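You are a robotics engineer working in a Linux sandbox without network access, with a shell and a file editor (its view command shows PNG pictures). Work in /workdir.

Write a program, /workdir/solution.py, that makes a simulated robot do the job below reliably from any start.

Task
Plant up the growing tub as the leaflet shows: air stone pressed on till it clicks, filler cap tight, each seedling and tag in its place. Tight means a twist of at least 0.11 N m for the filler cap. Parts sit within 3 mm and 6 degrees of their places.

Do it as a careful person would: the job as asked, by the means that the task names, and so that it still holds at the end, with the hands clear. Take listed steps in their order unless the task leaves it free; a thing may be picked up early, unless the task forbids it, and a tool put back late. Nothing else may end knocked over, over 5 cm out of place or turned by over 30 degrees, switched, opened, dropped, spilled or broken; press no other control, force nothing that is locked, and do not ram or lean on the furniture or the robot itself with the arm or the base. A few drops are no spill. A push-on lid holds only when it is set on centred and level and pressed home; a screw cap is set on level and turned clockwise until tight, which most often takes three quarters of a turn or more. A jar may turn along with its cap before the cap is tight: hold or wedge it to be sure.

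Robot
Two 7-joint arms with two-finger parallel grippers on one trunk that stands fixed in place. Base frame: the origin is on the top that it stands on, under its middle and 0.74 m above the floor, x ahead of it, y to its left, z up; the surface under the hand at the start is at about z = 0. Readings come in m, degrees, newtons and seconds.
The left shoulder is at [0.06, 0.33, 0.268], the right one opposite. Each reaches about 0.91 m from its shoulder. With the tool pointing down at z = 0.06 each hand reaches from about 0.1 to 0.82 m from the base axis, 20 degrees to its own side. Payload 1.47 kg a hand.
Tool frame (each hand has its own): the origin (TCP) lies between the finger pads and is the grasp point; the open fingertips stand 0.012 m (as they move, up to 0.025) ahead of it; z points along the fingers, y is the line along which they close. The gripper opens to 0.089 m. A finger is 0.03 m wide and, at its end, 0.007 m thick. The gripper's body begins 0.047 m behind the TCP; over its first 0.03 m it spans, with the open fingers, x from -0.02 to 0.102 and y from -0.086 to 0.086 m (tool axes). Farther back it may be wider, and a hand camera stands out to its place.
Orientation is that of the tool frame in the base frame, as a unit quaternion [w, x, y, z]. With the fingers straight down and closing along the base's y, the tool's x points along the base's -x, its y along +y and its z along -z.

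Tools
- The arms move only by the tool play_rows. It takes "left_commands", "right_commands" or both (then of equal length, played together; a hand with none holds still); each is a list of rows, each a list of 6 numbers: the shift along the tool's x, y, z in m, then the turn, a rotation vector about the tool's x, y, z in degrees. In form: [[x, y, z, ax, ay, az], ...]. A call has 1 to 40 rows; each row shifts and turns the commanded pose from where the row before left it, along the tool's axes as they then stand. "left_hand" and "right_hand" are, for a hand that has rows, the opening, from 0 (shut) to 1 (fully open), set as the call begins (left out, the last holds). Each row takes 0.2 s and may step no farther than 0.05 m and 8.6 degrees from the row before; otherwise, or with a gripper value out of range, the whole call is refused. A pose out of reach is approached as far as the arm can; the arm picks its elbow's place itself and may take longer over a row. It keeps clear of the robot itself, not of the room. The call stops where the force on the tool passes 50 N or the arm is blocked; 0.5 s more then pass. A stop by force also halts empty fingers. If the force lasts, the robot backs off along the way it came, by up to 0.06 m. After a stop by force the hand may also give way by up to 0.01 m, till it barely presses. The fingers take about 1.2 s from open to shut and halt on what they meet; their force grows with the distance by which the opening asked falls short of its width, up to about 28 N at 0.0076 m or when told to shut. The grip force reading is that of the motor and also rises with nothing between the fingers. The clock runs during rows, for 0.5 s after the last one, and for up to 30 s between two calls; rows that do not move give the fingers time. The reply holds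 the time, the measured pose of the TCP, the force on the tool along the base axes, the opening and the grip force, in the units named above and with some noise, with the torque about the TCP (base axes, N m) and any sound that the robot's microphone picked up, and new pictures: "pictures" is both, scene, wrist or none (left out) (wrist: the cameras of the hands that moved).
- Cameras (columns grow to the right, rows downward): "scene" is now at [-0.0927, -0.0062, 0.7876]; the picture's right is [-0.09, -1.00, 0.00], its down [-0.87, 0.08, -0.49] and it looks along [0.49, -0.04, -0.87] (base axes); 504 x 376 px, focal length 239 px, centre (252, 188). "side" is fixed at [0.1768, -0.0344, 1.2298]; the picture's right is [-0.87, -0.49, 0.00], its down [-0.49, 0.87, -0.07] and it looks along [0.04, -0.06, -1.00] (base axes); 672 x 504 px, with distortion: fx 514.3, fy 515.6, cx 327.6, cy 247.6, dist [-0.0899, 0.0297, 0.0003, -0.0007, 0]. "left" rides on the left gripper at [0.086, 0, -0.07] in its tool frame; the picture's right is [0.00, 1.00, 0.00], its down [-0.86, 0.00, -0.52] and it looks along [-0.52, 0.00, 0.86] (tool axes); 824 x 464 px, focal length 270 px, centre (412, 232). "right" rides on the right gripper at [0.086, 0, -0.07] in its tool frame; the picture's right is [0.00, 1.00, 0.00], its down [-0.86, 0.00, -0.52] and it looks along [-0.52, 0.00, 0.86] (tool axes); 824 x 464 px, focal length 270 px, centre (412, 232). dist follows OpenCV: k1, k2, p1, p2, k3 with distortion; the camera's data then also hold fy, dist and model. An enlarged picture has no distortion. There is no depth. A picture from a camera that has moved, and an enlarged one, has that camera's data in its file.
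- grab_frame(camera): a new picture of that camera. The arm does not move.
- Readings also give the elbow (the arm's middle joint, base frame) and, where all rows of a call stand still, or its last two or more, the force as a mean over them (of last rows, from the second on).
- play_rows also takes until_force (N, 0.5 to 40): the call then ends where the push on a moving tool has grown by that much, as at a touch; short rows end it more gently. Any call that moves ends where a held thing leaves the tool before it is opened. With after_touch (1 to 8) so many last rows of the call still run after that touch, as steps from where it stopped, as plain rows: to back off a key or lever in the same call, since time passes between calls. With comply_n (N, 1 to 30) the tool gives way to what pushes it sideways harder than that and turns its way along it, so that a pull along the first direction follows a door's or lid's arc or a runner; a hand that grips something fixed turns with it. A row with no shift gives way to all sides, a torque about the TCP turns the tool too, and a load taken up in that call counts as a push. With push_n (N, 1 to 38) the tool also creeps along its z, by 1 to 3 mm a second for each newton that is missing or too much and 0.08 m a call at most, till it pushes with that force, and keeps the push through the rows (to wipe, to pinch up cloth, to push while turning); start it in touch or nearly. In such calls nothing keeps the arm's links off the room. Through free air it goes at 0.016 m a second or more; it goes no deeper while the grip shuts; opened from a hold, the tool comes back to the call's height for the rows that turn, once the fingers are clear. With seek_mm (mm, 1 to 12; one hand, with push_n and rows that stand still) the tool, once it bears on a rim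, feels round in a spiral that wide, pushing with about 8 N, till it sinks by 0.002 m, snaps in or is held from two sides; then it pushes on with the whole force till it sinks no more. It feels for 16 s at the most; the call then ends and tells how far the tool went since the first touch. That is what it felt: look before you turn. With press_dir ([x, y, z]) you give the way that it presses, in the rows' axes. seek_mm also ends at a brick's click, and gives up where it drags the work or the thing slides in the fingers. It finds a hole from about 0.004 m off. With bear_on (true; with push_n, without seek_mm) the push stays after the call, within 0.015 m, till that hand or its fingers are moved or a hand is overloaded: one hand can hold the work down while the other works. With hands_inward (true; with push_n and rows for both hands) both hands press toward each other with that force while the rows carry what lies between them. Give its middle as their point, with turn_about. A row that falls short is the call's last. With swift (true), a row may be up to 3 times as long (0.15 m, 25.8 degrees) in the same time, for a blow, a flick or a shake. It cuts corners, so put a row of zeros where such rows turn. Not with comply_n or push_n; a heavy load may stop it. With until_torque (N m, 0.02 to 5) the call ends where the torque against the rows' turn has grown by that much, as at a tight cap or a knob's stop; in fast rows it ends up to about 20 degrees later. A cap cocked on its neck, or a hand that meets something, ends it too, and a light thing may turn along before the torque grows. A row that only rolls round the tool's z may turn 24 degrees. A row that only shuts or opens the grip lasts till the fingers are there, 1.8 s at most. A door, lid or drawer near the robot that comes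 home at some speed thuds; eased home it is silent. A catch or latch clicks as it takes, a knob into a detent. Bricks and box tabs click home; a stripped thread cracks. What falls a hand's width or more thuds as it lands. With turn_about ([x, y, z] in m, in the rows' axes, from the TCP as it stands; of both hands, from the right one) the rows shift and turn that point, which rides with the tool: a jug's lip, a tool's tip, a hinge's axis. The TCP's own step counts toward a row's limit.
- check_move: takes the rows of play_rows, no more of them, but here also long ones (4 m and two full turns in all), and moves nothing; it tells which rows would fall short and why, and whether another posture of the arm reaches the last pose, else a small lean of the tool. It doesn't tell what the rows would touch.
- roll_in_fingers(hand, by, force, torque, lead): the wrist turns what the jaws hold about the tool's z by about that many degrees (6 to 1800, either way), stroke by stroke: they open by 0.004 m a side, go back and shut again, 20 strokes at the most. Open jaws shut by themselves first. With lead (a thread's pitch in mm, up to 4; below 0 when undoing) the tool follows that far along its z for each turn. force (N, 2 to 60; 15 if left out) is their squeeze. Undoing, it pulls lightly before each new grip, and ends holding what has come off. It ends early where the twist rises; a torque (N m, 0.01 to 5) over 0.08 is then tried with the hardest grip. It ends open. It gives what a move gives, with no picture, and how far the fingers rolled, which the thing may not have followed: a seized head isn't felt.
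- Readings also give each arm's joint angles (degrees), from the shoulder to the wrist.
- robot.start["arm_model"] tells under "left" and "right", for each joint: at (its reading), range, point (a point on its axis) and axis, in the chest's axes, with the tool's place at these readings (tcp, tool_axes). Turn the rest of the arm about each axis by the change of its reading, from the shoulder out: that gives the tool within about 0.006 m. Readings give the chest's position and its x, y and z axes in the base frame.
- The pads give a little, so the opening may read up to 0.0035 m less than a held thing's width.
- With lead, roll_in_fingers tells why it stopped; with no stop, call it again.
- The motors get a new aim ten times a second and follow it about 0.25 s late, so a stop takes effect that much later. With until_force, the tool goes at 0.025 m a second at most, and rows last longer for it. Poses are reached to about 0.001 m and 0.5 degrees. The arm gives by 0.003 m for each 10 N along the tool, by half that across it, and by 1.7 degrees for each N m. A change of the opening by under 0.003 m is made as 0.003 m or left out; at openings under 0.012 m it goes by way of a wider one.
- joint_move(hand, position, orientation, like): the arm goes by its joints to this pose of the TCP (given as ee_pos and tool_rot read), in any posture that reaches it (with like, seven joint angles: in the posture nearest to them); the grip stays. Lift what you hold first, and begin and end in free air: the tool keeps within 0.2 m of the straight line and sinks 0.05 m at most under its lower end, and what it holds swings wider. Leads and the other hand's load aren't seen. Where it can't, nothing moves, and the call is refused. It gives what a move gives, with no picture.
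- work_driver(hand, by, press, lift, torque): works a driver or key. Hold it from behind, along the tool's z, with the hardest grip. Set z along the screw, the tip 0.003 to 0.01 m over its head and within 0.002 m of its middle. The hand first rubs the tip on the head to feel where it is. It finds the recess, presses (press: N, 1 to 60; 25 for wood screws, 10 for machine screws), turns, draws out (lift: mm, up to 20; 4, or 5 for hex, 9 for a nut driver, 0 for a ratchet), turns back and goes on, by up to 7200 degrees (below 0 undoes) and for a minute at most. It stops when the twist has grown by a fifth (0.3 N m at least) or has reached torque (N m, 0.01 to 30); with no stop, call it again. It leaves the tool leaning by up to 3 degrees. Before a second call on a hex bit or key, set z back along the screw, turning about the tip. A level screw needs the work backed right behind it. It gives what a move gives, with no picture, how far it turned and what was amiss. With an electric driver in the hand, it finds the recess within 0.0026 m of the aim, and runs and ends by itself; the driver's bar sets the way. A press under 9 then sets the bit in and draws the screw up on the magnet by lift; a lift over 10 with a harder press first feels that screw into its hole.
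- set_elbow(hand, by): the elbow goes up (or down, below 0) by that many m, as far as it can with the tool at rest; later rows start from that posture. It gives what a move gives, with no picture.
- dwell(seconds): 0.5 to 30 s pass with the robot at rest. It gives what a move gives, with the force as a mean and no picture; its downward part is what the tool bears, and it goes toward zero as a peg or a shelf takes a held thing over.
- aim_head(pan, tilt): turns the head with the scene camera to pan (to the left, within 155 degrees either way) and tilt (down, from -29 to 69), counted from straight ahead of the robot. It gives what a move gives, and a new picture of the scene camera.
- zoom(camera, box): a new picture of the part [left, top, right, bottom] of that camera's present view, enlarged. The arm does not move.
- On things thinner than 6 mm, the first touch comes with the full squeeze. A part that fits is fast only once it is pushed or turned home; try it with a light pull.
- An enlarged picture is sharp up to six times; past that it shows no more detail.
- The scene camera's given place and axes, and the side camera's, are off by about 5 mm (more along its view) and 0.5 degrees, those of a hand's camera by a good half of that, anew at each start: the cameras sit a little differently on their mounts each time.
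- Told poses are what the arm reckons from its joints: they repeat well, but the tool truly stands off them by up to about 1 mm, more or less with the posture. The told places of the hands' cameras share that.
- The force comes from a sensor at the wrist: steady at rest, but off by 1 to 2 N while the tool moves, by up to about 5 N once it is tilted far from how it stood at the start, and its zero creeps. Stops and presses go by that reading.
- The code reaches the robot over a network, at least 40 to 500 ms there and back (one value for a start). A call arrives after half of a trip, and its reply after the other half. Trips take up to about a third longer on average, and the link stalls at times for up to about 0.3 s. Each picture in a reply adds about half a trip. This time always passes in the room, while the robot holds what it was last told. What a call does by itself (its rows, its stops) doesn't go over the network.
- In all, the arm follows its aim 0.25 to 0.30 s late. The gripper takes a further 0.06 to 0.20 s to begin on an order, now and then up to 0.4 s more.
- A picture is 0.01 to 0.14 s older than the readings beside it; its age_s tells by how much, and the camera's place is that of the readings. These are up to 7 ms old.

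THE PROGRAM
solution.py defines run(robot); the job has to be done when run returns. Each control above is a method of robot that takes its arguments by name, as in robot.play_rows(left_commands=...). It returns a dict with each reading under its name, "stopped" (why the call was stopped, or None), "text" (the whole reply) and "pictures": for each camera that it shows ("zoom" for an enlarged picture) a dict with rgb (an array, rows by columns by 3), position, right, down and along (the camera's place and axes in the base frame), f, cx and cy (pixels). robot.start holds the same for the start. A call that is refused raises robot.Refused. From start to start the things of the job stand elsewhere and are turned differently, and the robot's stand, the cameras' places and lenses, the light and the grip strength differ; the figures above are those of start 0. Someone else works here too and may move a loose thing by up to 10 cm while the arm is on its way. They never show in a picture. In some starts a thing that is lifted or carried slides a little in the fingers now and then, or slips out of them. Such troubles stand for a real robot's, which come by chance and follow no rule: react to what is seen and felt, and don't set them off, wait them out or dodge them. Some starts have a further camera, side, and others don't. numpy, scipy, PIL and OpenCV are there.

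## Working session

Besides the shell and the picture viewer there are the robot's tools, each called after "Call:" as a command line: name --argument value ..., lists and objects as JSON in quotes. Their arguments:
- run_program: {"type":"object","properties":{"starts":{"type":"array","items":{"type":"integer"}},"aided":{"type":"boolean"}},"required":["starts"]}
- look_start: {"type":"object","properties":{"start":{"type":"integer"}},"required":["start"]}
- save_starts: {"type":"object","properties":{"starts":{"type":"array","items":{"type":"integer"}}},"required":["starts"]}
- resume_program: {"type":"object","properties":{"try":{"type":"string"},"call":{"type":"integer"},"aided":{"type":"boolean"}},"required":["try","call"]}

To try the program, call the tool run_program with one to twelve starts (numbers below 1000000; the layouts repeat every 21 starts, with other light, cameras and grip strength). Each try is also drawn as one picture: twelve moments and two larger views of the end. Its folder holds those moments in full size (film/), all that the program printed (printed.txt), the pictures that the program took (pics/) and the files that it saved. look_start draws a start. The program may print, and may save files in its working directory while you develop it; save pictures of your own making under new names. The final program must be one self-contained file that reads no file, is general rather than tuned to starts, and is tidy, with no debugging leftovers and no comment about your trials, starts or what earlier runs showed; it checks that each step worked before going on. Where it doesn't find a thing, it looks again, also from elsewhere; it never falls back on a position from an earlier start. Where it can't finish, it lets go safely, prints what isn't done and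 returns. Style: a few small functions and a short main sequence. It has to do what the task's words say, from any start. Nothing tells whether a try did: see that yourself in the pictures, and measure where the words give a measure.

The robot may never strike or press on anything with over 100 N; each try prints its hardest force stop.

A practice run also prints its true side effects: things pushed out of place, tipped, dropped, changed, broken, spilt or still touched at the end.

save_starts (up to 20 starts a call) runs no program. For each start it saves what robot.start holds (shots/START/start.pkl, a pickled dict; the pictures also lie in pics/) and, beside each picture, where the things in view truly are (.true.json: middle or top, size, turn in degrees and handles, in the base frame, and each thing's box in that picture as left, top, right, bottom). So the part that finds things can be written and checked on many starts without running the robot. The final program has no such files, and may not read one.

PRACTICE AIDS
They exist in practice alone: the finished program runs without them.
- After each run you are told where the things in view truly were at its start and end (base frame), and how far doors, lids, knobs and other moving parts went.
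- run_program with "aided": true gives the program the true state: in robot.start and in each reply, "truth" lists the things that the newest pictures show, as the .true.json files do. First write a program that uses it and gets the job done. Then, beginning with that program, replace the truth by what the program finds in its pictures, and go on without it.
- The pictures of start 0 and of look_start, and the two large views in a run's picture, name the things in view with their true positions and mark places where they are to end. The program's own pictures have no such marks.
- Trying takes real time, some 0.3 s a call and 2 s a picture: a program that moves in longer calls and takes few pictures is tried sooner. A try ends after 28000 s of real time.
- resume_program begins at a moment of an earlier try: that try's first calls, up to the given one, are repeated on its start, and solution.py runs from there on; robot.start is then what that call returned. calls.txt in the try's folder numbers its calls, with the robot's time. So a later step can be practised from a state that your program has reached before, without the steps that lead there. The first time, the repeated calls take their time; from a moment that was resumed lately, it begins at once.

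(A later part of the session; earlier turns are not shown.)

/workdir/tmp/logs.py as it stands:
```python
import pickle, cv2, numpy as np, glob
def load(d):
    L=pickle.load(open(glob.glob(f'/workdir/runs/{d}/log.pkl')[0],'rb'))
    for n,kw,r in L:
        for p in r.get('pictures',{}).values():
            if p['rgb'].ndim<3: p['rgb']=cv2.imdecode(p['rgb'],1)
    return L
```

```bash
cd /workdir; cat src/d_view* src/e_room*
```

```text
# ---------------------------------------------------------------- pictures

class View:
    """One picture of a hand camera, and how far away the robot itself blocks each pixel."""

    def __init__(self, arm, picture, spheres):
        self.arm, self.tool = arm, arm.tool
        self.told = pose(*picture["position"])
        self.told[:3, :3] = np.array([picture["right"], picture["down"], picture["along"]]).T
        self.focal, self.centre = picture["f"], np.array([picture["cx"], picture["cy"]]) - 0.5
        height, width = picture["rgb"].shape[:2]
        pixels = np.stack(np.meshgrid(np.arange(1.5, width, 4), np.arange(1.5, height, 4)), -1)
        rays = np.dstack([(pixels - self.centre) / self.focal, np.ones(pixels.shape[:2])])
        centres = moved(inv(self.camera()), spheres[:, :3])
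        along = unit(rays) @ centres.T
        pierced = ((centres ** 2).sum(1) - along ** 2 < (spheres[:, 3] + 0.002) ** 2) & (along > 0)
        cover = cv2.resize(np.where(pierced, along, 9).min(2), (width, height), interpolation=cv2.INTER_NEAREST)
        rgb = cv2.GaussianBlur(picture["rgb"].astype(np.float32), (0, 0), 0.8)
        self.layers, self.screens = np.dstack([np.log(rgb + 8), cover]).astype(np.float32), []

    def camera(self, mount=None):
        return self.told @ pose(*(self.arm.mount if mount is None else mount))

    def project(self, points, mount=None):
        camera = self.camera(mount)
        local = (points - camera[:3, 3]) @ camera[:3, :3]
        return local[..., :2] / local[..., 2:].clip(1e-3) * self.focal + self.centre

    def colours(self, points, nudge=0.0):
        """Log colours, relative to the bench's grey, for a 2-D array of points; NaN where unseen."""
        u, v = np.moveaxis(self.project(points) + nudge, -1, 0).astype(np.float32)
        seen = cv2.remap(self.layers, u, v, cv2.INTER_LINEAR, borderValue=(np.nan,) * 4)
        sight = self.told[:3, 3] - points
        open_view = seen[..., 3] > norm(sight, axis=-1) - 0.04
        if self.screens:
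            steps = points[..., None, :] + unit(sight)[..., None, :] * np.arange(0.004, 0.14, 0.005)[:, None]
            open_view &= clearance(steps, 0, self.screens) > 0
        return np.where(open_view[..., None], seen[..., :3] - self.arm.grey, np.nan)


HUES = {
    "bright": lambda r, g, b: (r + g + b) / 3,
    "dark": lambda r, g, b: -(r + g + b) / 3,
    "blue": lambda r, g, b: b - r,
    "pale": lambda r, g, b: r + g - b,
    "red": lambda r, g, b: r - np.maximum(g, b),
    "green": lambda r, g, b: g - np.maximum(r, b),
    "purple": lambda r, g, b: np.minimum(r, b) - g,
}


def hue(name, colours):
    return HUES[name](*np.moveaxis(colours, -1, 0))


def grid(centre, half_x, half_y, z, step=0.003):
    xs, ys = (c + np.arange(-half, half + step / 2, step) for c, half in zip(centre, (half_x, half_y)))
    return np.stack(np.meshgrid(xs, ys, [z], indexing="ij"), -1)[:, :, 0]


def mosaic(views, points):
    """The colours that the steeper views agree on."""
    layers = []
    for view in views:
        ray = points - view.told[:3, 3]
        steep = np.hypot(ray[..., 0], ray[..., 1]) < -1.2 * ray[..., 2]
        layers.append(np.where(steep[..., None], view.colours(points), np.nan))
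    layers = np.sort(layers, axis=0)
    count = np.isfinite(layers).sum(0, keepdims=True)
    return sum(np.take_along_axis(layers, i.clip(0), 0)[0] for i in ((count - 1) // 2, count // 2)) / 2


def candidates(kind, views, centre, half_x, half_y, z, step=0.003):
    """Poses at which the kind's mark shows in an area, best first, with their scores."""
    name, level, contrast, pairs = kind.mark
    points = grid(centre, half_x, half_y, z + level, step)
    image = np.pad(hue(name, mosaic(views, points)).astype(np.float32) / contrast, 90, constant_values=np.nan)
    rows, columns = points.shape[:2]
    best, best_yaw = np.full((rows, columns), -1.0), np.zeros((rows, columns))
    for yaw in kind.yaws:
        total, seen = np.zeros((2, rows, columns), np.float32)
        for pair in np.rint(moved(pose(yaw=yaw), pairs) / step).astype(int) + 90:
            inner, outer = (image[i:i + rows, j:j + columns] for i, j, _ in pair)
            rise = np.clip(inner - outer, -1, 1)
            total += np.where(np.isfinite(rise), rise, 0)
            seen += np.isfinite(rise)
        score = total / np.maximum(seen, 0.7 * len(pairs))
        best_yaw[score > best] = yaw
        best = np.maximum(best, score)
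    best = cv2.GaussianBlur(best, (0, 0), 0.7)
    peaks = np.argwhere((best >= cv2.dilate(best, np.ones((11, 11)))) & (best > 0.25))
    found = [(best[i, j], pose(*points[i, j, :2], z, best_yaw[i, j])) for i, j in peaks]
    return sorted(found, key=lambda entry: -entry[0])


def edges(view, body, name, reach):
    """Find the edges near a body's outline: outline points, pixels found, normals, pixel size."""
    count = int(np.clip(norm(np.ptp(body.reshape(-1, 3), axis=0)) / 0.0007, 24, 120))
    points, tangents = silhouette(body, view.camera()[:3, 3], count)
    pixel = norm(points - view.told[:3, 3], axis=1).min() / view.focal
    pixels = view.project(points)
    normals = unit(view.project(points + 1e-4 * tangents) - pixels)[:, ::-1] * [-1, 1]
    span = np.clip(np.ceil(reach / pixel), 2, 60)
    offsets = np.arange(-span - 2, span + 2.1, 0.5)
    colours = view.colours(points[:, None], offsets[:, None] * normals[:, None])
    seen = np.isfinite(colours).all((1, 2))
    steps = colours[seen, 1:-7] - colours[seen, 7:-1]
    slope = hue(name, steps) if name else norm(steps, axis=2)
    peak = (slope * (1 - 0.3 * (offsets[4:-4] / span) ** 2)).argmax(1)
    light = np.exp(2 * np.take_along_axis(colours[seen], (peak[:, None] + np.arange(9))[..., None], 1))
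    gains = (np.diff(light, axis=1) * (light[:, -1:] - light[:, :1])).sum(2).clip(1e-12)
    shift = offsets[peak] + gains @ np.arange(0.25, 4, 0.5) / gains.sum(1)
    shift[slope.max(1) < 0.1] = 99
    return points[seen], pixels[seen] + shift[:, None] * normals[seen], normals[seen], pixel


def fit(views, outlines, T, spread, reach=0.008, axes=None, calibrate=None):
    """Adjust a pose, within its spread along some axes, until the outlines lie on the pictures' edges.

    Returns the pose and, for each view, the share of the outlines that was found (NaN if they are hidden).
    With calibrate, the mount of that arm's camera is adjusted as well.
    """
    if not views:
        raise Setback("no camera gets a view of the place")
    if axes is None:
        axes = pose(*moved(T, outlines[0][0]).reshape(-1, 3).mean(0))
    scale = np.r_[spread, [0.003] * 3 + [0.4] * 3 if calibrate else [0] * 6]
    free, first, x = scale > 0, inv(axes) @ T, np.zeros(12)
    for reach in reach * np.array([1, 0.6, 0.3, 0.15, 0.1]):
        found = [(view, *edges(view, moved(T, body), name, reach)) for view in views for body, name in outlines]
        found = [(view, moved(inv(T), points), pixels, normals, max(1, 0.0003 / pixel, reach / pixel / 4))
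                 for view, points, pixels, normals, pixel in found]

        def misfit(values):
            x[free] = values * scale[free]
            T = axes @ pose(*x[:6]) @ first
            return np.concatenate([((view.project(moved(T, points), x[6:] if calibrate else None) - pixels) * normals).sum(1) / noise
                                   for view, points, pixels, normals, noise in found])

        def cost(values):
            error = misfit(values)
            return np.r_[np.sign(error) * np.sqrt(np.log1p(error ** 2)), values]

        error = misfit(least_squares(cost, x[free] / scale[free], max_nfev=12).x)
        T = axes @ pose(*x[:6]) @ first
        if calibrate:
            calibrate.mount = x[6:].copy()
    hits = np.split(np.abs(error) < 1.5, np.cumsum([len(entry[1]) for entry in found])[:-1])
    shares = np.reshape([hit.mean() if len(hit) > 10 else np.nan for hit in hits], (len(views), -1))
    return T, np.nanmean(shares, 1)


# ---------------------------------------------------------------- the room

def bench_end(view):
    """Where the grey bench gives way to the warm floor, on the robot's right."""
    points = grid((0.5, -0.675), 0.2, 0.325, 0, 0.004)
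    colours = view.colours(points)
    warmth = np.where(colours.max(2) > np.log(33), -hue("blue", colours), np.nan)
    fall = np.nan_to_num(np.clip(warmth[:, :-4] - warmth[:, 4:], -0.25, 0.25)).mean(0)
    return points[0, fall.argmax() + 2, 1]


class Room:
    """The arms, the things and the free space between them. One arm works while the other rests."""

    def __init__(self, robot):
        readings = dict(robot.start)
        self.arms = [Arm(robot, side, readings) for side in ("left", "right")]
        self.end = bench_end(self.view(self.arms[1], robot.start["pictures"]["right"]))
        self.fixtures = [block(pose(0, self.end - 0.558), 2, 0.5, 2), block(pose(0.18, self.end - 0.13), 0.03, 0.1, 2, 0.012),
                         block(pose(-0.08), 0.03, 0, 1, 0.05), block(pose(-0.02), 0.06, 0, 0.08, 0.045),
                         block(pose(0.36, self.end + 1.62), 0.12, 0.5, 0.11),
                         block(pose(0.62, self.end + 1.8), 0.12, 0.5, 0.27)]
        self.fixtures += [block(arm.foot, 0, 0, 0.015, 0.066) for arm in self.arms]
        self.bench = (0.32, self.end + 0.56), 0.39, 0.58
        self.things, self.job, self.stands = [], [], []
        self.explored, self.in_doubt = False, False
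        self.rounds, self.random = itertools.count(), np.random.default_rng(0)

    def other(self, arm):
        return self.arms[arm is self.arms[0]]

    def all(self, *kinds):
        return [thing for thing in self.things if thing.kind in kinds]

    def blocks(self, without=None):
        if not self.explored:
            return self.fixtures + [block(pose(0.6), 0.1, 1, 0.27), block(pose(), 2, 2, 0.15)]
        return self.fixtures + [solid for thing in self.things if thing is not without for solid in thing.blocks()]

    def ground(self, kind, place):
        """The height at which a part comes to rest at a place: on the bench, the tub or the lid."""
        tops = {TUB: 0.084} if kind is LID else {TUB: 0.006, LID: 0.014}
        return max([0] + [thing.pose[2, 3] + tops[thing.kind] for thing in self.all(*tops)
                          if (np.abs(moved(inv(thing.pose), place[None])[0, :2]) < (0.145, 0.09)).all()])

    def holds_up(self, kind, place, ground):
        """Whether a part at a place is still on the bench, and on the same ground."""
        centre, *halves = self.bench
        return bool(np.all(np.abs(place[:2] - centre) < np.subtract(halves, 0.04))) and self.ground(kind, place) == ground

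    def vacant(self, thing):
        """The seats and stands that a thing fits into and that no other thing takes."""
        others = [other for other in self.things if other.kind.outlines is thing.kind.outlines and other is not thing]
        return [replace(seat, kind=thing.kind) for seat in self.job + self.stands
                if seat.kind.outlines is thing.kind.outlines and all(apart(seat.pose, o.pose) > 0.015 for o in others)]

    def view(self, arm, picture):
        other = self.other(arm)
        centres, radii, _ = other.spheres(other.read("joint angles")[None], other.read("finger_gap"))
        fingers = finger_spheres(arm.read("finger_gap"))
        columns = [(*a.foot[:2, 3], z, 0.05) for a in self.arms for z in np.arange(0.03, 0.25, 0.05)]
        return View(arm, picture, np.vstack([np.c_[centres[0], radii], columns,
                                             np.c_[moved(arm.tool, fingers[:, :3]), fingers[:, 3]]]))

    def look(self, arm):
        return self.view(arm, arm.call("grab_frame", camera=arm.side)["pictures"][arm.side])

    def margin(self, arm, Q, gap, without=None, load=()):
        """The free space around the arm in each posture: to the room, the other arm, itself and the bench."""
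        centres, radii, links = arm.spheres(Q, gap, load)
        other = self.other(arm)
        theirs, their_radii, _ = other.spheres(other.rest[None], FULL_GAP)
        columns = [block(arm.foot, 0, 0, 0.34, 0.06), block(other.foot, 0, 0, 0.25, 0.052)]
        upper, wrist, lowest = slice(7), slice(links - 4, None), centres[..., 2] - radii
        margins = [clearance(centres, radii, self.blocks(without)),
                   spacing(centres, radii, theirs, their_radii) - 0.06,
                   spacing(centres[:, wrist], radii[wrist], centres[:, upper], radii[upper]),
                   clearance(centres[:, links:], radii[links:].clip(0.025), columns),
                   lowest[:, radii > 0.02].min(1) - 0.004]
        return np.where(lowest.min(1) > -0.002, np.min(margins, 0), -1)

    def toll(self, arm, leg, ends):
        """What it costs that a leg leaves little room. Near the ends of the way, their own room is enough."""
        Q = np.linspace(*leg, 2 + int(np.ptp(leg, axis=0).max() / 2.5))
        space = self.margin(arm, np.vstack([ends, Q]), arm.read("finger_gap"), load=arm.load)
        wanted = (space[:2] - 0.004 + 0.0004 * np.abs(Q[:, None] - ends).max(2)).min(1).clip(None, 0.011)
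        return 2e4 * max(0, np.max(wanted - space[2:])) if np.all(space[2:] > wanted.clip(None, -0.003)) else np.inf

    def route(self, arm, goal, refused):
        """The postures on a short and free way to a goal, drawing the hand in between if need be."""
        ends = np.array([arm.read("joint angles"), goal])
        vias = np.array([np.r_[turn, tuck, roll] for tuck in (*TUCKED, *ends[:, 1:6])
                         for turn in (*ends[:, 0], 25) for roll in ends[:, 6]])
        strays = self.random.choice(np.vstack([vias, *[ends] * 8]), 90) + self.random.normal(0, 12, (90, 7))
        vias = np.vstack([vias, strays.clip(*EASY_RANGE)])
        stops = np.vstack([ends, vias[self.margin(arm, vias, FULL_GAP, load=arm.load) > 0.004][:60]])
        costs, checked = 80 + np.abs(stops[:, None] - stops).max(2), set()
        for leg in refused:
            costs[np.ix_(*(np.abs(stops - end).max(1) < 30 for end in leg))] = np.inf
        while (onward := dijkstra(costs.T, indices=1, return_predecessors=True)[1])[0] >= 0:
            way = [0]
            while way[-1] != 1:
                way.append(onward[way[-1]])
            fresh = set(zip(way, way[1:])) - checked
            if not fresh:
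                return stops[way[1:]]
            for leg in fresh:
                costs[leg] += self.toll(arm, stops[list(leg)], ends)
            checked |= fresh
        raise Refusal(f"there is no free way for the {arm.side} arm")

    def travel(self, arm, goal):
        """Go to a posture, by another way if the robot refuses one. A goal that fails is shunned from then on."""
        self.rest(self.other(arm))
        refused = []
        arm.snags.append(arm.forward(goal))
        for _ in range(6):
            way = self.route(arm, goal, refused)
            try:
                for posture in way:
                    arm.swing(posture)
                return arm.snags.pop()
            except Refusal:
                refused.append(np.array([arm.read("joint angles"), posture]))
        raise Refusal(f"the {arm.side} arm finds no way there")

    def rest(self, arm):
        if np.abs(arm.read("joint angles") - arm.rest).max() > 5:
            self.travel(arm, arm.rest)

    def lookouts(self, arm, bearings):
        """High postures that look down on the bench at these bearings, counted inward."""
        postures = []
        for bearing in bearings:
            goals = np.array([arm.foot @ pose(yaw=bearing * arm.inward) @ pose(reach, 0, 0.43, 0, -lean, 180)
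                              for reach, lean in ((0.38, 20), (0.42, 10), (0.46, 0))])
            Q, reached = arm.inverse(goals, arm.guess(goals, 0))
            postures += list(Q[reached & (self.margin(arm, Q, FULL_GAP) > 0.01)][:1])
        return postures

    def make_way(self):
        """Raise both hands and give each arm a resting place at its own side."""
        for arm in self.arms:
            raised = arm.tool
            raised[1:3, 3] = np.maximum(raised[1:3, 3], [self.end + 0.1, 0.38])
            arm.slide(raised)
            arm.rest = arm.read("joint angles")
        for arm in self.arms:
            arm.rest = self.lookouts(arm, range(-50, 30, 10))[0]
            self.rest(arm)
```

```bash
cd /workdir; cat src/f_plan* src/g_find*
```

```text
# ---------------------------------------------------------------- planning

AMPLE = 0.012
WIDE, NARROW = 0.026, 0.013
TURNS = np.arange(0, 360, 15)
SWINGS = (0, -25, 25, -50, 50, -85, 85)
LEANS = (0, 12, -12, 24, -24, 36, -36, -42, 48, 58, 70)


@dataclass
class Carry:
    """One way to take a thing to a seat: the grip in the thing's frame and the postures above both ends."""
    score: float
    arm: Arm
    grip: np.ndarray
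    width: float
    gap: float
    first: np.ndarray
    last: np.ndarray
    seat: Thing


def grips(room, source, lean, seat):
    """Tool poses on a part with level jaws and a lean, the fingertips clear of the ground; and its width."""
    kind, holds = source.kind, []
    tips = slab(0.015, kind.width / 2 + 0.015, tip_length(kind.width))
    floors = [(source.pose, room.ground(kind, source.middle) + 0.003)]
    floors += [(pose(), kind.grip_height if seat.base or kind is LID else 0.005)] * int(seat.upright)
    for turn in TURNS[::12] if kind in TAGS else TURNS:
        up = (source.pose @ pose(yaw=turn))[2, :3]
        grip = pose(0, 0, kind.grip_height + 0.006, turn, np.degrees(np.arctan2(up[0], up[2])) - lean, 180)
        grip = grip @ pose(z=0.008 - tip_length(kind.width))
        for frame, floor in floors:
            grip[:3, 3] += frame[2, :3] * max(0, floor - moved(frame @ grip, tips)[:, 2].min())
        if abs(up[1]) < 0.2 and (grip[2, 2] < 0.03 or not seat.upright):
            holds.append(grip)
    return np.array(holds), kind.width


def end_grips(room, source, lean, seat):
    """The same for a cylinder that lies on its side and is taken by its two ends."""
    kind = source.kind
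    centre = inv(source.pose) @ pose(*source.middle, heading(source.pose[:3, 2]))
    holds = [centre @ pose(0, 0, 0, turn, -lean, 180) @ pose(0.006, 0, -tip_length(kind.height))
             for turn in (90, -90) if kind in (STONE, CAP) and abs(source.pose[2, 2]) < 0.2 and not seat.upright]
    return np.array(holds), kind.height


def edge_grips(room, source, lean, seat):
    """The same for a tag that lies or leans on its face: a corner of each fingertip comes down beside its head."""
    (x, y, z), width = (source.pose @ pose(z=0.056))[:3, 3], 2 * source.kind.radius
    ground = room.ground(source.kind, source.middle)
    head = inv(source.pose) @ pose(x, y, ground if source.flat else z - 0.008, heading(source.pose[:3, 0]) + 90)
    holds = [head @ pose(0, 0, 0, turn, -lean, 180) @ pose(0.015 * np.sign(lean), 0, -tip_length(width))
             for turn in (0, 180) if source.kind in TAGS and abs(source.pose[2, 1]) > 0.2 and 0 < abs(lean) < 40]
    return np.array(holds), width


def stances(room, arm, tools, gap, without=None):
    """For each tool pose, the best posture above it (lower near a shoulder) and a score for the space on the way down."""
    swings = np.repeat(SWINGS, len(tools))
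    low = np.tile(tools, (len(SWINGS), 1, 1))
    cramped = np.min([norm(low[:, :2, 3] - any_arm.foot[:2, 3], axis=1) for any_arm in room.arms], 0) < 0.18
    high = at_height(low, np.where(cramped, np.minimum(HOVER, low[:, 2, 3] + 0.11), HOVER))
    above, reached = arm.inverse(high, arm.guess(high, swings))
    below, also_reached = arm.inverse(low, above)
    space = np.where(reached & also_reached, AMPLE, -1)
    for Q in (above, below):
        spare = np.minimum(Q - EASY_RANGE[0], EASY_RANGE[1] - Q).min(1)
        space = np.minimum.reduce([space, room.margin(arm, Q, gap, without), spare * 0.001])
    score = np.where(space > -0.003, np.minimum(space, 3 * space - 0.01), -1)
    for snag in arm.snags:
        near = norm(low[:, :2, 3] - snag[:2, 3], axis=1) < 0.03
        score -= near * np.where((low[:, :3, :3] * snag[:3, :3]).sum((1, 2)) > 2.9, 0.008, 0.0015)
    score -= 4e-5 * np.abs(swings) + 1e-5 * np.abs(above[:, 6])
    best = score.reshape(len(SWINGS), -1).argmax(0) * len(tools) + np.arange(len(tools))
    return above[best], score[best]


def ways_round(seat, grip):
    """The turns of a seat in which a gripped thing can be set on it, from above and with level jaws."""
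    seats = [replace(seat, offset=seat.offset @ pose(yaw=turn)) for turn in (TURNS if seat.kind.round else TURNS[::12])]
    seats = [seat for seat in seats if abs((seat.pose @ grip)[2, 1]) < 0.2 and (seat.pose @ grip)[2, 2] < 0.03]
    return seats if seat.upright else [seat.spun(turn) for seat in seats for turn in TURNS]


def best_carry(room, thing, source, seat, leans, known):
    """The best single carry of a thing from a source to a seat, with either arm. Known stances are reused."""
    best = Carry(-1, *[None] * 7)
    for style, play, lean, arm in itertools.product((grips, end_grips, edge_grips), (WIDE, NARROW), leans, room.arms):
        cost = 1e-3 * abs(lean) ** 0.4 + 0.003 * (play == NARROW) + 0.003 * (style is end_grips)
        if best.score > AMPLE - cost or max(apart(arm.foot, source.pose), apart(arm.foot, seat.pose)) > 0.85:
            continue
        holds, width = style(room, source, lean, seat)
        key = source, arm, play, holds.tobytes()
        if key not in known:
            known[key] = stances(room, arm, source.pose @ holds, width + play, thing) if len(holds) else (holds, holds)
        first, taking = known[key]
        for i in np.argsort(-taking)[:2 - source.upright if thing.kind.round else 6]:
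            seats = ways_round(seat, holds[i]) if 1.1 * taking[i] + 0.1 * AMPLE - cost > best.score else []
            if seats:
                last, setting = stances(room, arm, np.array([s.pose @ holds[i] for s in seats]), width + NARROW, thing)
                j = setting.argmax()
                score = min(taking[i], setting[j]) + 0.1 * (taking[i] + setting[j]) - cost
                if score > best.score:
                    best = Carry(score, arm, holds[i], width, width + play, first[i], last[j], seats[j])
    return best


def stopovers(room, thing, goal):
    """Free seats where a thing can be set down to be taken anew, handiest first."""
    kind = thing.kind
    stands = [seat for seat in room.vacant(thing) if min(apart(seat.pose, T) for T in (goal, thing.pose)) > 0.02]
    if not (kind.round or thing.flat):
        return stands
    places = grid((0.35, room.end + 0.58), 0.25, 0.5, 0, 0.025).reshape(-1, 3)
    space = ground_gap(places, room.blocks(thing)) - kind.radius
    reach = np.min([np.abs(norm(places - arm.foot[:3, 3], axis=1) - 0.4) for arm in room.arms], 0)
    worth = np.minimum(space, 0.06) - 0.15 * norm(places - (thing.pose + goal)[:3, 3] / 2, axis=1)
    worth[(space < 0.02) | (reach > 0.22)] = -1
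    spots = []
    while len(spots) < 16 and worth.max() > -1:
        spots.append(pose(*places[worth.argmax()]))
        worth[norm(places - spots[-1][:3, 3], axis=1) < 0.07] = -1
    standing = stands if thing.flat else [Thing(kind, spot) for spot in spots]
    lying = pose(z=0.001) @ list(resting(kind))[1][1]
    return standing + [Thing(kind, spot @ lying) for spot in spots if not thing.upright]


def plan(room, thing, seat):
    """The next carry that brings a thing nearer to its seat: straight there, or to a stopover."""
    kind, known = thing.kind, {}
    last_leans = LEANS if kind in TAGS else LEANS[:1] if kind is CAP else LEANS[:3]
    ready = kind in TAGS or thing.upright and not (kind is LID and room.ground(kind, thing.middle))
    best = best_carry(room, thing, thing, seat, last_leans * int(ready), known)
    for stopover in stopovers(room, thing, seat.pose):
        if best.score > 0.006:
            break
        carry = best_carry(room, thing, thing, stopover, LEANS, known)
        if carry.score > best.score:
            righted = Thing(kind, pose(*stopover.middle[:2]))
            after = (seat, last_leans) if stopover.upright or kind in TAGS else (righted, LEANS)
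            carry.score = min(carry.score, best_carry(room, thing, carry.seat, *after, known).score - 0.003)
            best = max(best, carry, key=lambda option: option.score)
    return best


def plan_clearing(room, thing):
    """A loose neighbour that stands close to a thing, and a carry that takes it elsewhere."""
    for other in room.all(CAP, POT, GREEN, PURPLE):
        if other is not thing and other.upright and not other.base and not other.away and apart(other.pose, thing.pose) < 0.09:
            known, spots = {}, [spot for spot in stopovers(room, other, other.pose) if not spot.base]
            for spot in [spot for spot in spots if apart(spot.pose, thing.pose) > 0.15][:4]:
                if (carry := best_carry(room, other, other, spot, LEANS, known)).score > 0:
                    return other, carry
    return None


def ways_out(room, thing):
    """The shifts that bring a thing farther from its neighbours and the arms' feet, each with its gain."""
    ground = room.ground(thing.kind, thing.middle)
    walls = [solid for solid in room.blocks(thing) if solid[-1] > ground + 0.005]
    shunned = walls + [block(arm.foot, 0, 0, 0, 0.13) for arm in room.arms]
    outline = silhouette(thing.body, thing.middle + [0, 0, 99], 16)[0]
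    for way in ring(1, 0, count=48):
        shifts = np.outer(np.arange(0, 0.32 if thing.flat else 0.16, 0.01), way)
        gaps, space = (np.array([ground_gap(outline + shift, blocks).min() for shift in shifts]) for blocks in (walls, shunned))
        free = (gaps > min(gaps[0], 0.004) - 0.002) & [room.holds_up(thing.kind, thing.middle + shift, ground) for shift in shifts]
        gains = np.minimum.accumulate(free) * (space.clip(None, 0.06) - space[0] - 0.016 * np.linspace(0, 1, len(shifts)))
        if gains.max() > 0.008:
            yield gains.max(), shifts[gains.argmax()]


def pushes(room, thing, gain, shift):
    """Many ways for shut fingers to push or drag a thing by a shift or a part of it: worth, tool pose and shift."""
    hand, tips = np.vstack([finger_spheres(0), HAND_BODY]), slab(0.015, 0.007, tip_length(0))
    behind = pose(*thing.middle[:2], thing.body[:, 2].min(), heading(shift))
    behind = behind @ pose(moved(inv(behind), thing.body)[:, 0].min(), 0, min(0.006, 0.3 * np.ptp(thing.body[:, 2])))
    draws = room.random.uniform([-0.028, -0.007, -45, -45, 0], [-0.01, 0.007, 60, 45, 4], (500, 5))
    parts = room.random.choice([0.3, 0.6, 1, 1], len(draws))
    tools = np.array([behind @ pose(x, y, 0, 0, pitch, roll) @ pose(0, 0, tip_length(0), 90 * int(turn), 0, 180)
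                      for x, y, pitch, roll, turn in draws])
    corners = np.array([corners[corners[:, 2].argmin()] for corners in moved(tools, tips)])
    tools[:, :3, 3] += (thing.pose @ pose(z=0.052))[:3, 3] - corners if thing.flat else (behind[:3, 3] - corners) * [0, 0, 1]
    shifts, centres = np.outer(parts, shift), moved(tools, hand[:, :3])
    space = np.min([clearance(centres + share * shifts[:, None], hand[:, 3], room.blocks(thing if share or thing.flat else None))
                    for share in np.linspace(0, 1, 2 + int(norm(shift) / 0.03))], 0)
    awkward = 2e-4 * (norm(draws[:, 2:4], axis=1) + draws[:, 2].clip(0)) + np.abs(draws[:, 1])
    worth = gain * parts - awkward + 5 * space.clip(None, 0.005)
    return [(worth[i], tools[i], shifts[i]) for i in np.flatnonzero(space > -0.001)]


def plan_shove(room, thing):
    """The best push that brings a thing into the open and that an arm can make: arm, posture, tool pose and shift."""
    options = [push for way in ways_out(room, thing) for push in pushes(room, thing, *way)]
    options.sort(key=lambda option: -option[0])
    best, best_shove = -0.5, None
    for first in range(0, min(len(options), 3000), 300):
        worth, tools, shifts = map(np.array, zip(*options[first:first + 300]))
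        for arm in room.arms if worth[0] + AMPLE > best else ():
            postures, before = stances(room, arm, tools, 0, thing if thing.flat else None)
            after = stances(room, arm, np.array([pose(*shift) for shift in shifts]) @ tools, 0, thing)[1]
            total = worth + np.minimum(before, after)
            if total.max() > best:
                i = total.argmax()
                best, best_shove = total[i], (arm, postures[i], tools[i], shifts[i])
    return best_shove


# ---------------------------------------------------------------- finding things

PROUD = {CAP: 0.006, STONE: 0.002}
SUNK = {POT: 0.027, GREEN: 0.036, PURPLE: 0.036, ORANGE: 0.016, WHITE: 0.016}
LETTER = grid((0, 0.053), 0.008, 0.009, 0, 0.002)[..., [0, 2, 1]].reshape(-1, 3)
MARGINS = np.vstack([slab(0.0115, 0, 0.043, 0.053, 0.063), slab(0.003, 0, 0.022, 0.028, 0.034)])
SNUG = [0.002, 0.002, 0.0005, 2, 3, 4]


def level(play):
    """How far a fit may move something that stays on its ground."""
    return [play, play, 0, 400 * play, 0, 0]


def bare_outlines(room, thing):
    """A thing's outlines, less those that its seated parts cover, and with the air stone on its barb."""
    parts = [part for part in room.things if part.base is thing and not part.away]
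    outlines = thing.kind.outlines[:1] + [(body, name) for body, name in thing.kind.outlines[1:] if all(
        norm(body.mean(0)[:2] - part.offset[:2, 3]) > 0.01 for part in parts)]
    return outlines + [(moved(part.offset, STONE.outlines[0][0]), None) for part in parts if part.kind is STONE]


def locate(room, thing, views):
    """Measure a thing where it is thought to stand. The last view has to bear that out, unless it is hidden there."""
    outlines = bare_outlines(room, thing)
    if thing.kind is not LID and room.ground(thing.kind, thing.middle) > 0.006 * (thing.kind is TUB):
        outlines = [(body, None) for body, _ in outlines]
    fits = [fit(views, outlines, thing.pose, level(0.01), 0.01)]
    if fits[0][1][-1] < 0.8:
        fits += [fit(views, outlines, pose(*shift) @ thing.pose, level(0.004), 0.004)
                 for shift in [(0, 0), *ring(0.005, 0, count=5 * thing.kind.round)]]
    T, shares = max(fits, key=lambda option: np.nansum(option[1]) / len(views) - 15 * apart(option[0], thing.pose))
    if len(views) > 1 and shares[-1] < 0.33:
        T, shares = fit(views[-1:], outlines, T, level(0.002), 0.004)
    NOTE("locate", thing, T, shares)
    if shares[-1] < 0.33:
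        raise Setback(f"the {thing.kind.name} is not where it was")
    thing.offset = T


def signed(kind, T, views):
    """How plainly a part's sign shows where it should, from -0.2 to 0.1."""
    if not kind.sign:
        return 0
    name, *points = kind.sign
    facing = [view for view in views if points[0][0, 2] > 0 or unit((inv(T) @ view.told)[:3, 3])[2] < -0.35]
    shown = [[hue(name, view.colours(moved(T, spots)[None])) for spots in points] for view in facing]
    marks = np.array([np.percentile(inner, 80) - outer.mean() for inner, outer in shown])
    return np.nan_to_num(np.nanmean(np.clip(marks - 0.26, -0.2, 0.1)))


def lettered(thing, views):
    """How plainly a dark letter shows on the plain face of a tag, from -0.4 to 0.1."""
    if thing.kind not in TAGS:
        return 0
    facing = [view for view in views if abs(unit(view.told[:3, 3] - thing.middle) @ thing.pose[:3, 1]) > 0.3]
    shown = [[hue("dark", view.colours(moved(thing.pose, spots)[None])) for spots in (LETTER, MARGINS)] for view in facing]
    marks = np.array([np.percentile(letter, 85) - np.percentile(margins, 80) for letter, margins in shown])
    return np.nan_to_num(np.clip(2 * np.nanmedian(marks) - 0.5, -0.4, 0.1), nan=-0.4)


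def off_tone(thing, views):
    """How far the colour inside a loose part's outline is from its own, from 0 to 1."""
    if not thing.kind.tone:
        return 0
    body = moved(thing.pose, BLADE[0][0][1]) if thing.kind in TAGS else thing.body
    spots = [0.6 * silhouette(body, view.told[:3, 3], 24)[0] + 0.4 * body.mean(0) for view in views]
    errors = np.vstack([view.colours(points[None])[0] for view, points in zip(views, spots)]) - thing.kind.tone
    errors -= 0.87 * errors.mean(1, keepdims=True)
    return np.nan_to_num(np.clip(2 * np.nanpercentile(norm(errors, axis=1), 30) - 0.24, 0, 1), nan=1)


def likeness(guess, views, spread):
    """How well the pictures that show the place bear out a guess about a part, and the pose that fits them best."""
    floor = SUNK.get(guess.kind, 0) if guess.base else 0
    outlines = [(np.maximum(body, [-1, -1, floor]), None) for body, _ in guess.kind.outlines]
    T, shares = fit(views, outlines, guess.pose, spread, 0.004 + spread[0])
    hidden = np.isnan(shares).sum()
    shares = np.sort(np.nan_to_num(shares))[min(hidden, len(views) // 2):]
    return shares[len(shares) // 3:].mean() - 0.004 * hidden ** 2 + signed(guess.kind, T, views), T


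def explore(room):
    """Look over the bench with both hand cameras, each time from somewhat other places."""
    views, shift = [], (0, -12, 8)[next(room.rounds) % 3]
    for arm in reversed(room.arms):
        own = []
        for posture in room.lookouts(arm, np.array([60, 35, 10, -20]) + shift) + [arm.rest]:
            room.travel(arm, posture)
            own.append(room.look(arm))
        bench = grid((0.25, 0.3 * arm.foot[1, 3]), 0.2, 0.33, 0, 0.01)
        arm.grey = arm.grey + np.nanmedian([view.colours(bench) for view in own], axis=(0, 1, 2))
        views += own
    return views


def look_around(room, arm, place):
    """Pictures of a place from three sides, each from high up and from as low as the hand can go."""
    stand_offs = [(0.04, 0), (0.04, 0.04), (0.04, 0.08), (0.1, 0.085), (0.16, 0.11)]
    turns, backs, rises = np.array([(turn, *stand_off) for stand_off in stand_offs for turn in TURNS]).T
    tools = np.array([place @ pose(yaw=turn) @ pose(back, 0, rise, roll=180) for turn, back, rise in zip(turns, backs, rises)])
    postures, scores = stances(room, arm, tools, FULL_GAP)
    picks, views, spread = [], [], np.where(scores > 0.003, 120.0, -999)
    while len(picks) < 3 and spread.max() > 20:
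        picks.append((spread - 500 * rises + 1000 * scores).argmax())
        spread = np.minimum(spread, np.abs(wrapped(turns - turns[picks[-1]])))
    for i in sorted(picks, key=lambda i: postures[i, 6]):
        with suppress(Setback):
            room.travel(arm, postures[i])
            views.append(room.look(arm))
            if tools[i, 2, 3] < arm.hover - 0.03:
                arm.lower(tools[i], FULL_GAP)
                views.append(room.look(arm))
                arm.rise()
    return views


def sightings(room, thing, views, centre, half_x, half_y):
    """Where and how a lost thing may be lying in an area, best first, with the scores."""
    found, others = [], [other for other in room.things if not other.away and other is not thing]
    taken = room.fixtures + [solid for other in others if other.kind is LEAFLET for solid in other.blocks()]
    levels = {0} | {room.ground(thing.kind, other.middle) for other in others if other.kind in (TUB, LID)}
    for z, (kind, frame) in itertools.product(levels, resting(thing.kind)):
        for score, T in candidates(kind, views, centre, half_x, half_y, z):
            for turn in (0, 180)[:2 - kind.round]:
                guess = Thing(thing.kind, T @ pose(yaw=turn) @ frame)
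                if (room.ground(thing.kind, guess.middle) == z and ground_gap(guess.middle[None], taken) > 0
                        and not is_other(guess, others)):
                    found.append((score + signed(thing.kind, guess.pose, views), guess))
    return sorted(found, key=lambda entry: -entry[0])


def is_other(guess, others):
    """Whether a small part that is known already stands at that place."""
    return any(norm((other.middle - guess.middle)[:2 if other.kind is guess.kind else 3]) < 0.022
               for other in others if other.kind.radius < 0.03)


def leaning_lids(views, place):
    """Guesses for a lid that may have come down on the edge of something."""
    for _, T in candidates(LID, views, place[:2, 3], 0.25, 0.25, 0.045)[:3]:
        for outlines, reach in ((LID.outlines[:1], 0.04), (LID.outlines[:5], 0.02)):
            T = fit(views, outlines, T, [0.03] * 3 + [15] * 3, reach)[0]
        yield Thing(LID, T)


def weigh(room, guess, views, loose):
    """Fit a guess to the pictures, on its ground or seat or else loosely. Returns its score and the fitted guess."""
    if guess.base:
        score, T = likeness(guess, views, SNUG if loose else level(0.001))
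        if loose and guess.kind in TAGS:
            guess = replace(guess, offset=inv(guess.base.pose) @ T)
        return (score + 0.02 * loose + lettered(guess, views)) * (loose or apart(T, guess.pose) < 0.003), guess
    score, T = likeness(guess, views, [0.006] * 3 + [10] * 3 if loose else level(0.006))
    guess = Thing(guess.kind, T)
    sunk = guess.body[:, 2].min() < room.ground(guess.kind, guess.middle) - 0.006 and guess.kind is not LID
    return score - 0.05 * loose + lettered(guess, views) - off_tone(guess, views) - sunk, guess


def seated(room, thing, views, place, reach):
    """Guesses for a thing that sits in a free seat nearby or, for a tag, is caught in its mouth."""
    kind = thing.kind
    seats = [seat for seat in room.vacant(thing) if seat.base and apart(seat.pose, place) < reach]
    for base in {seat.base for seat in seats if kind is not LID}:
        base.offset = fit(views, bare_outlines(room, base), base.pose, level(0.01), 0.01)[0]
    guesses = [replace(seat, offset=seat.offset @ pose(z=PROUD.get(kind, 0), pitch=lean))
               for seat in seats for lean in ((0, -7, 7) if kind in TAGS else (0,))]
    return guesses + [Thing(kind, seat.pose @ pose(z=0.01, roll=lean))
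                      for seat in seats for lean in (-45, -32, -19, 19, 32, 45) if kind in TAGS]


def recognise(room, thing, views, place):
    """The best guess of how a thing lies near a place, and how well the pictures bear it out."""
    kind, half = thing.kind, 0.09 + thing.kind.radius
    guesses = seated(room, thing, views, place, half)
    for view in views:
        view.screens = [solid for other in room.all(TUB, LID) if kind is not LID for solid in other.blocks()]
    for _, guess in sightings(room, thing, views, place[:2, 3], half, half)[:64 if kind in TAGS else 12]:
        lying = kind.round and 1 < tilt(guess.pose) < 179
        guesses += [guess.spun(turn) for turn in ((0, 45, 90, 135) if lying else (0,))]
    options = [(0, None)] + [weigh(room, guess, views, False) for guess in guesses]
    if max(score for score, _ in options) < 0.8 + 0.1 * (kind in TAGS):
        guesses += leaning_lids(views, place) if kind is LID else []
        options += [weigh(room, guess, views, True) for guess in guesses]
    return max(options, key=lambda option: option[0])


def identify(room, thing, places):
    """Look closely at one place after another till it is plain how a thing lies. Returns whether it was found."""
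    best, best_guess = 0.7, None
    for place in places:
        place, views = pose(*place[:2, 3], room.ground(thing.kind, place[:3, 3]) + 0.09 + thing.kind.radius / 2), []
        for arm in sorted(room.arms, key=lambda arm: abs(apart(arm.foot, place) - 0.4)):
            views += look_around(room, arm, place) if len(views) < 3 else []
        score, guess = recognise(room, thing, views, place) if views else (0, None)
        NOTE("identify", thing, guess.pose if guess else place, score, len(views), guess.base.kind.name if guess and guess.base else "")
        if score > best:
            best, best_guess = score, guess
        if best > 0.82 + 0.03 * thing.mishaps or best_guess and best_guess.base:
            break
    if best_guess:
        thing.offset, thing.base, thing.away = best_guess.offset, best_guess.base, False
    return best_guess is not None


def search(room, thing, views):
    """Find a lost thing: where the wide views show its like, where it was last, or in a free seat."""
    leads = sightings(room, thing, views, *room.bench) + [(0.8, thing)] + [(0.5, seat) for seat in room.vacant(thing)]
    places = []
    for _, lead in sorted(leads, key=lambda lead: 0.5 * apart(lead[1].pose, thing.pose) - lead[0]):
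        places += [pose(*lead.middle)] * all(apart(lead.pose, place) > 0.06 for place in places)
    identify(room, thing, places[:7])


def take_stock(room, views):
    """Find the large things anew, and mark the small ones as away that don't show where they were."""
    taken = list(room.fixtures)
    for kind in (TUB, LID, LEAFLET, HOLDER, CAP, STONE, GREEN, PURPLE, POT):
        wanted = [thing for thing in room.all(kind) if not thing.base and not (thing.away and room.job)]
        found = wanted and candidates(kind, views, *room.bench, wanted[0].pose[2, 3])
        small = kind.radius < 0.03
        reach = 9 if not room.job else 0.015 if small else 0.15
        for thing in wanted:
            found.sort(key=lambda entry: 0.3 * apart(entry[1], thing.pose) / reach * bool(room.job) - entry[0])
            T = next((T for score, T in found if score > 0.55 and apart(T, thing.pose) < reach
                      and ground_gap(T[None, :3, 3], taken) > 0.012), None)
            if T is None and not small and not room.job:
                raise Setback(f"the {kind.name} is not in sight")
            if T is not None:
                T = T @ pose(yaw=180 * (kind is not LEAFLET and T[:3, 0] @ thing.pose[:3, 0] < 0))
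                thing.offset = fit(views, bare_outlines(room, thing), T, level(0.01), 0.012)[0]
            thing.away = T is None and small
            taken += thing.blocks()


def list_tags(holder, views):
    """The holder's four tags; the two redder ones are the orange ones."""
    places = [pose(x, 0, 0.012) for x in (-0.072, -0.024, 0.024, 0.072)]
    head = grid((0, 0), 0.01, 0.01, 0, 0.004)[..., [0, 2, 1]] + [0, 0, 0.053]
    redness = [np.nanmedian([hue("red", view.colours(moved(holder.pose @ place, head))) for view in views])
               for place in places]
    return [Thing(ORANGE if rank >= 2 else WHITE, place, holder)
            for place, rank in zip(places, np.argsort(np.argsort(redness)))]


def calibrate(room, arm, far_views):
    """Learn how a hand's camera sits, from pictures of the tub or the lid."""
    thing = min(room.all(TUB, LID), key=lambda thing: apart(arm.foot, thing.pose) + 0.15 * (thing.kind is LID))
    views = look_around(room, arm, thing.pose @ pose(z=thing.kind.height + 0.07))
    own = [view for view in far_views if view.arm is arm]
    thing.offset, shares = fit(own + views, thing.kind.outlines, thing.pose, level(0.01), 0.01, calibrate=arm)
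    NOTE("calibrate", thing, thing.pose, shares.round(2), arm.mount)
    if not shares[-len(views):].min() > 0.4:
        raise Setback(f"the {thing.kind.name} did not stay where it was")
    return views


def face_tube(tub, views):
    """Turn the tub's frame so that its air tube leads off along +y."""
    ridges = []
    for side in (1, -1):
        strip = hue("bright", mosaic(views, moved(tub.pose, grid((0, 0.038 * side), 0.014, 0.016, 0.009, 0.002))))
        ridges.append(np.nanmean(strip[3:-3].max(0) - np.maximum(strip[0], strip[-1])))
    tub.offset = tub.offset @ pose(yaw=180 * int(np.argmax(ridges)))
    NOTE("tube", tub, tub.pose, *ridges)


def list_job(tub, lid):
    """The leaflet's steps, in order. The lid's frame has the air tube at +y once it is on."""
    return ([Thing(STONE, pose(z=0.018), tub), Thing(LID, pose(z=0.075), tub), Thing(CAP, pose(z=0.025), lid)]
            + [Thing(POT, pose(x, y, -0.012), lid) for x, y in HOLES]
            + [Thing(PURPLE if y > 0 else GREEN, pose(x, y, -0.009), lid) for x, y in HOLES]
            + [Thing(ORANGE if x > 0 else WHITE, pose(x, y, 0.014), lid) for x, y in SLOTS])


def survey(room):
    """Find all parts, calibrate both cameras and list the job."""
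    kinds = [TUB, LID, HOLDER, LEAFLET, CAP, STONE] + [GREEN, PURPLE] * 2 + [POT] * 4
    tub, lid, holder, *_ = room.things = [Thing(kind, pose(0.3), away=True) for kind in kinds]
    room.explored = False
    views = explore(room)
    take_stock(room, views)
    room.things += list_tags(holder, views)
    room.explored, room.in_doubt = True, any(thing.away for thing in room.things)
    face_tube(tub, [view for arm in room.arms for view in calibrate(room, arm, views)])
    room.job, room.stands = list_job(tub, lid), [replace(thing) for thing in room.all(LID, *TAGS)]


def regroup(room, needed):
    """Look over the bench again and find whatever has moved, slipped or fallen."""
    views = explore(room)
    take_stock(room, views)
    for thing in room.things:
        if thing.away:
            search(room, thing, views)
    room.in_doubt = False
    if any(thing.away for thing in room.all(needed)):
        raise Setback(f"a {needed.name} is not in sight")
```

```bash
cd /workdir; cat tmp/s4.py tmp/sv.py | head -120; sed -n 1,5p runs/045_start114/calls.txt; grep -E "^ *(69[0-9]|70[0-3])\b" runs/045_start114/calls.txt | cut -c1-260
```

```text
import sys; sys.path.insert(0,'/workdir/tmp')
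from sv import *
np.set_printoptions(linewidth=200,suppress=True,precision=3)
def parts(room,arm,Q,gap,load=()):
    centres, radii, links = arm.spheres(Q, gap, load); other=room.other(arm)
    theirs, tr, _ = other.spheres(other.rest[None], FULL_GAP)
    columns = [block(arm.foot, 0, 0, 0.34, 0.06), block(other.foot, 0, 0, 0.25, 0.052)]
    upper, wrist, lowest = slice(7), slice(links - 4, None), centres[..., 2] - radii
    o={f'fix{k}':clearance(centres,radii,[b]).min() for k,b in enumerate(room.fixtures)}
    for t in room.things:
        if t.blocks(): o[t.kind.name]=min(o.get(t.kind.name,9),clearance(centres,radii,t.blocks()).min())
    o.update(other=(spacing(centres, radii, theirs, tr) - 0.06).min(),self=spacing(centres[:, wrist], radii[wrist], centres[:, upper], radii[upper]).min(),col=clearance(centres[:, links:], radii[links:].clip(0.025), columns).min())
    return {k:round(float(v)*1000) for k,v in sorted(o.items(),key=lambda e:e[1])[:3]}
if __name__=='__main__':
    Z=Lazy('027_start94')
    for i in (351,372,695,697):
        room=Z.at(i-1); a=room.arms[1]; q0=a.read('joint angles'); q1=np.array(Z.L[i][1]['like'])
        print(i,q0,q1.round(),parts(room,a,np.linspace(q0,q1,50),.089),parts(room,a,q1[None],.089),'stop',parts(room,a,np.array(Z.L[i][2]['right_joint angles'])[None],.089))
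    for d,i in (('027_start68',1228),('027_start63',1370)):
        Z=Lazy(d); room=Z.at(i)
        print(d,room.end,sorted(Z.S)[-22:])
        for a in room.arms: print(a.read('joint angles'),a.read('ee_pos'),a.rest.round(),parts(room,a,a.read('joint angles')[None],.089),parts(room,a,a.rest[None],.089))
import sys,types,glob,warnings,time; sys.path.insert(0,'/workdir/tmp')
from logs import *; from truths import truth; from PIL import Image
warnings.simplefilter('ignore')
for f in sorted(glob.glob('/workdir/src/*.py')): exec(compile(open(f).read(),f,'exec'))
def replay(d,upto=None):
    """room and all views of a run"""
    L=load(d); st=L[0][2]; room=Room(types.SimpleNamespace(start=st)); rd=room.arms[0].readings; V=[]
    for i,(n,kw,r) in enumerate(L[:upto]):
        rd.update(r)
        for a in room.arms:
            if a.side in r.get('pictures',{}): V.append(room.view(a,r['pictures'][a.side])); V[-1].i=i; V[-1].truth=r.get('truth',[]); V[-1].gap=a.read('finger_gap')
    return room,V,L
def survey(s):
    room,V,L=replay(sorted(glob.glob(f'/workdir/runs/01[12]_start{s}'))[-1].split('/')[-1])
    for a in room.arms:
        c=np.concatenate([v.colours(grid((.25,a.foot[1,3]*.3),.2,.33,0,.01)).reshape(-1,3) for v in V if v.arm is a]); a.grey=np.nanmedian(c,0)
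    tr={}
    for n,kw,r in L:
        for t in r.get('truth',[]): tr[(t['name'],tuple(np.round(t['centre'],2)))]=t
    return room,V,list(tr.values())
END=[-.55,-.85,-.55,-.85,-.45,-.65,-.45,-.85,-.65,-.75,-.55,-.85,-.85,-.55,-.75,-.55,-.55,-.45,-.45,-.85,-.45]
NAMES={'tub':'growing tub','lid':'tub lid','green seedling':'green basil seedling','purple seedling':'purple basil seedling','orange tag':'experiment tag','white tag':'control tag'}
def picture(v,items=(),dim=True):
    im=(np.exp(v.layers[...,:3])-8).clip(0,255).astype(np.uint8)
    if dim: im[v.layers[...,3]<9]=im[v.layers[...,3]<9]*.75+20
    im=np.ascontiguousarray(im)
    for outl,T in items:
        for body,name in outl:
            P,_=silhouette(moved(T,body),v.camera()[:3,3],90); uv=v.project(P)
            for q in uv[np.abs(uv).max(1)<3000]: cv2.rectangle(im,(int(round(q[0])),int(round(q[1]))),(int(round(q[0])),int(round(q[1]))),(0,255,0),-1)
    return im
def sheet(ims,cols=4,sc=1,fn='/workdir/tmp/m.png'):
    ims=[cv2.resize(im,None,fx=sc,fy=sc,interpolation=cv2.INTER_AREA if sc<1 else cv2.INTER_NEAREST) for im in ims]
    while len(ims)%cols: ims.append(ims[0]*0)
    Image.fromarray(np.vstack([np.hstack(ims[i:i+cols]) for i in range(0,len(ims),cols)])).save(fn)
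K={k.name:k for k in (TUB,LID,LEAFLET,HOLDER,CAP,STONE,GREEN,PURPLE,POT,ORANGE,WHITE)}
def NOTE(*a): pass
def full(d):
    """replay with mounts and notes"""
    import re,os
    room,V,L=replay(d); N=pickle.load(open(f'/workdir/runs/{d}/notes.pkl','rb'))
    f=f'/workdir/runs/{d}/notes.txt'; f=f if os.path.exists(f) else f'/workdir/runs/{d}/printed.txt'
    ms=[np.array(re.findall(r'\[([^\[]*)\]\s*$',l)[0].split(),float) for l in open(f) if ' calibrate ' in l]
    for a,m in zip(room.arms,ms): a.mount=m
    return room,{v.i:v for v in V},L,N
def crop(v,T,items=(),h=80):
    c=v.project(T[None,:3,3])[0].astype(int); im=np.pad(picture(v,items),((300,300),(300,300),(0,0)))
    return im[c[1]+300-h:c[1]+300+h,c[0]+300-h:c[0]+300+h]
def greys(room,V):
    for a in room.arms:
        own=[v for v in V.values() if v.arm is a][1:6]; a.grey=np.nanmedian([v.colours(grid((.25,.3*a.foot[1,3]),.2,.33,0,.01)) for v in own],axis=(0,1,2))
def true_of(v,name,T):
    X=[t for t in v.truth if t['name']==NAMES.get(name,name)]
    return min(X,key=lambda t:norm(T[:2,3]-t['centre'][:2])) if X else None
class Lazy:
    """views on demand; room restored from the states of the run"""
    def __init__(s,d):
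        import os
        s.L=L=pickle.load(open(f'/workdir/runs/{d}/log.pkl','rb')); s.d=d
        s.N=pickle.load(open(f'/workdir/runs/{d}/notes.pkl','rb'))
        f=f'/workdir/runs/{d}/states.pkl'; s.S=pickle.load(open(f,'rb')) if os.path.exists(f) else {}
        s.room=Room(types.SimpleNamespace(start=L[0][2])); s.rd=s.room.arms[0].readings
        s.ix={side:[i for i,(n,kw,r) in enumerate(L) if i and side in r.get('pictures',{})] for side in ('left','right')}
        if s.S: s.at(min(s.S))
    def at(s,call):
        S=s.S[max(k for k in s.S if k<=call)]; room=s.room; room.explored=True
        for name in ("things","job","stands"):
            setattr(room,name,[Thing(K[n],np.array(o),None,away) for n,o,b,away in S[name]])
            for t,(_,_,b,_) in zip(getattr(room,name),S[name]): t.base=None if b is None else room.things[b]
        for a,(m,gr,r,sn) in zip(room.arms,S["arms"]): a.mount,a.grey,a.rest,a.snags=np.array(m),np.array(gr),np.array(r),[np.array(x) for x in sn]
        s.go(call); return room
    def go(s,i):
        for k in range(max(0,i-3),i+1): s.rd.update({a:b for a,b in s.L[k][2].items() if a!='pictures'})
    def __call__(s,i):
        s.go(i); r=s.L[i][2]
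        side=[k for k in r['pictures'] if k in('left','right')][0]; p=dict(r['pictures'][side])
        if p['rgb'].ndim<3: p['rgb']=cv2.imdecode(p['rgb'],1)
        v=s.room.view(s.room.arms[side=='right'],p); v.i=i; v.truth=r.get('truth',[]); return v
    def views(s,a,b): return [s(i) for i in sorted(s.ix['left']+s.ix['right']) if a<=i<=b]
1 1.6 s play_rows
2 2.7 s play_rows
3 6.2 s joint_move
4 9.4 s joint_move
5 12.7 s joint_move
690 1531.4 s play_rows
691 1531.6 s grab_frame
692 1532.9 s play_rows
693 1535.4 s play_rows
694 1535.6 s grab_frame
695 1536.9 s play_rows
696 1539.8 s play_rows
697 1541.5 s play_rows
698 1543.4 s play_rows
699 1545.0 s play_rows
700 1546.2 s joint_move
701 1546.3 s grab_frame
702 1547.9 s joint_move
703 1548.1 s grab_frame
```

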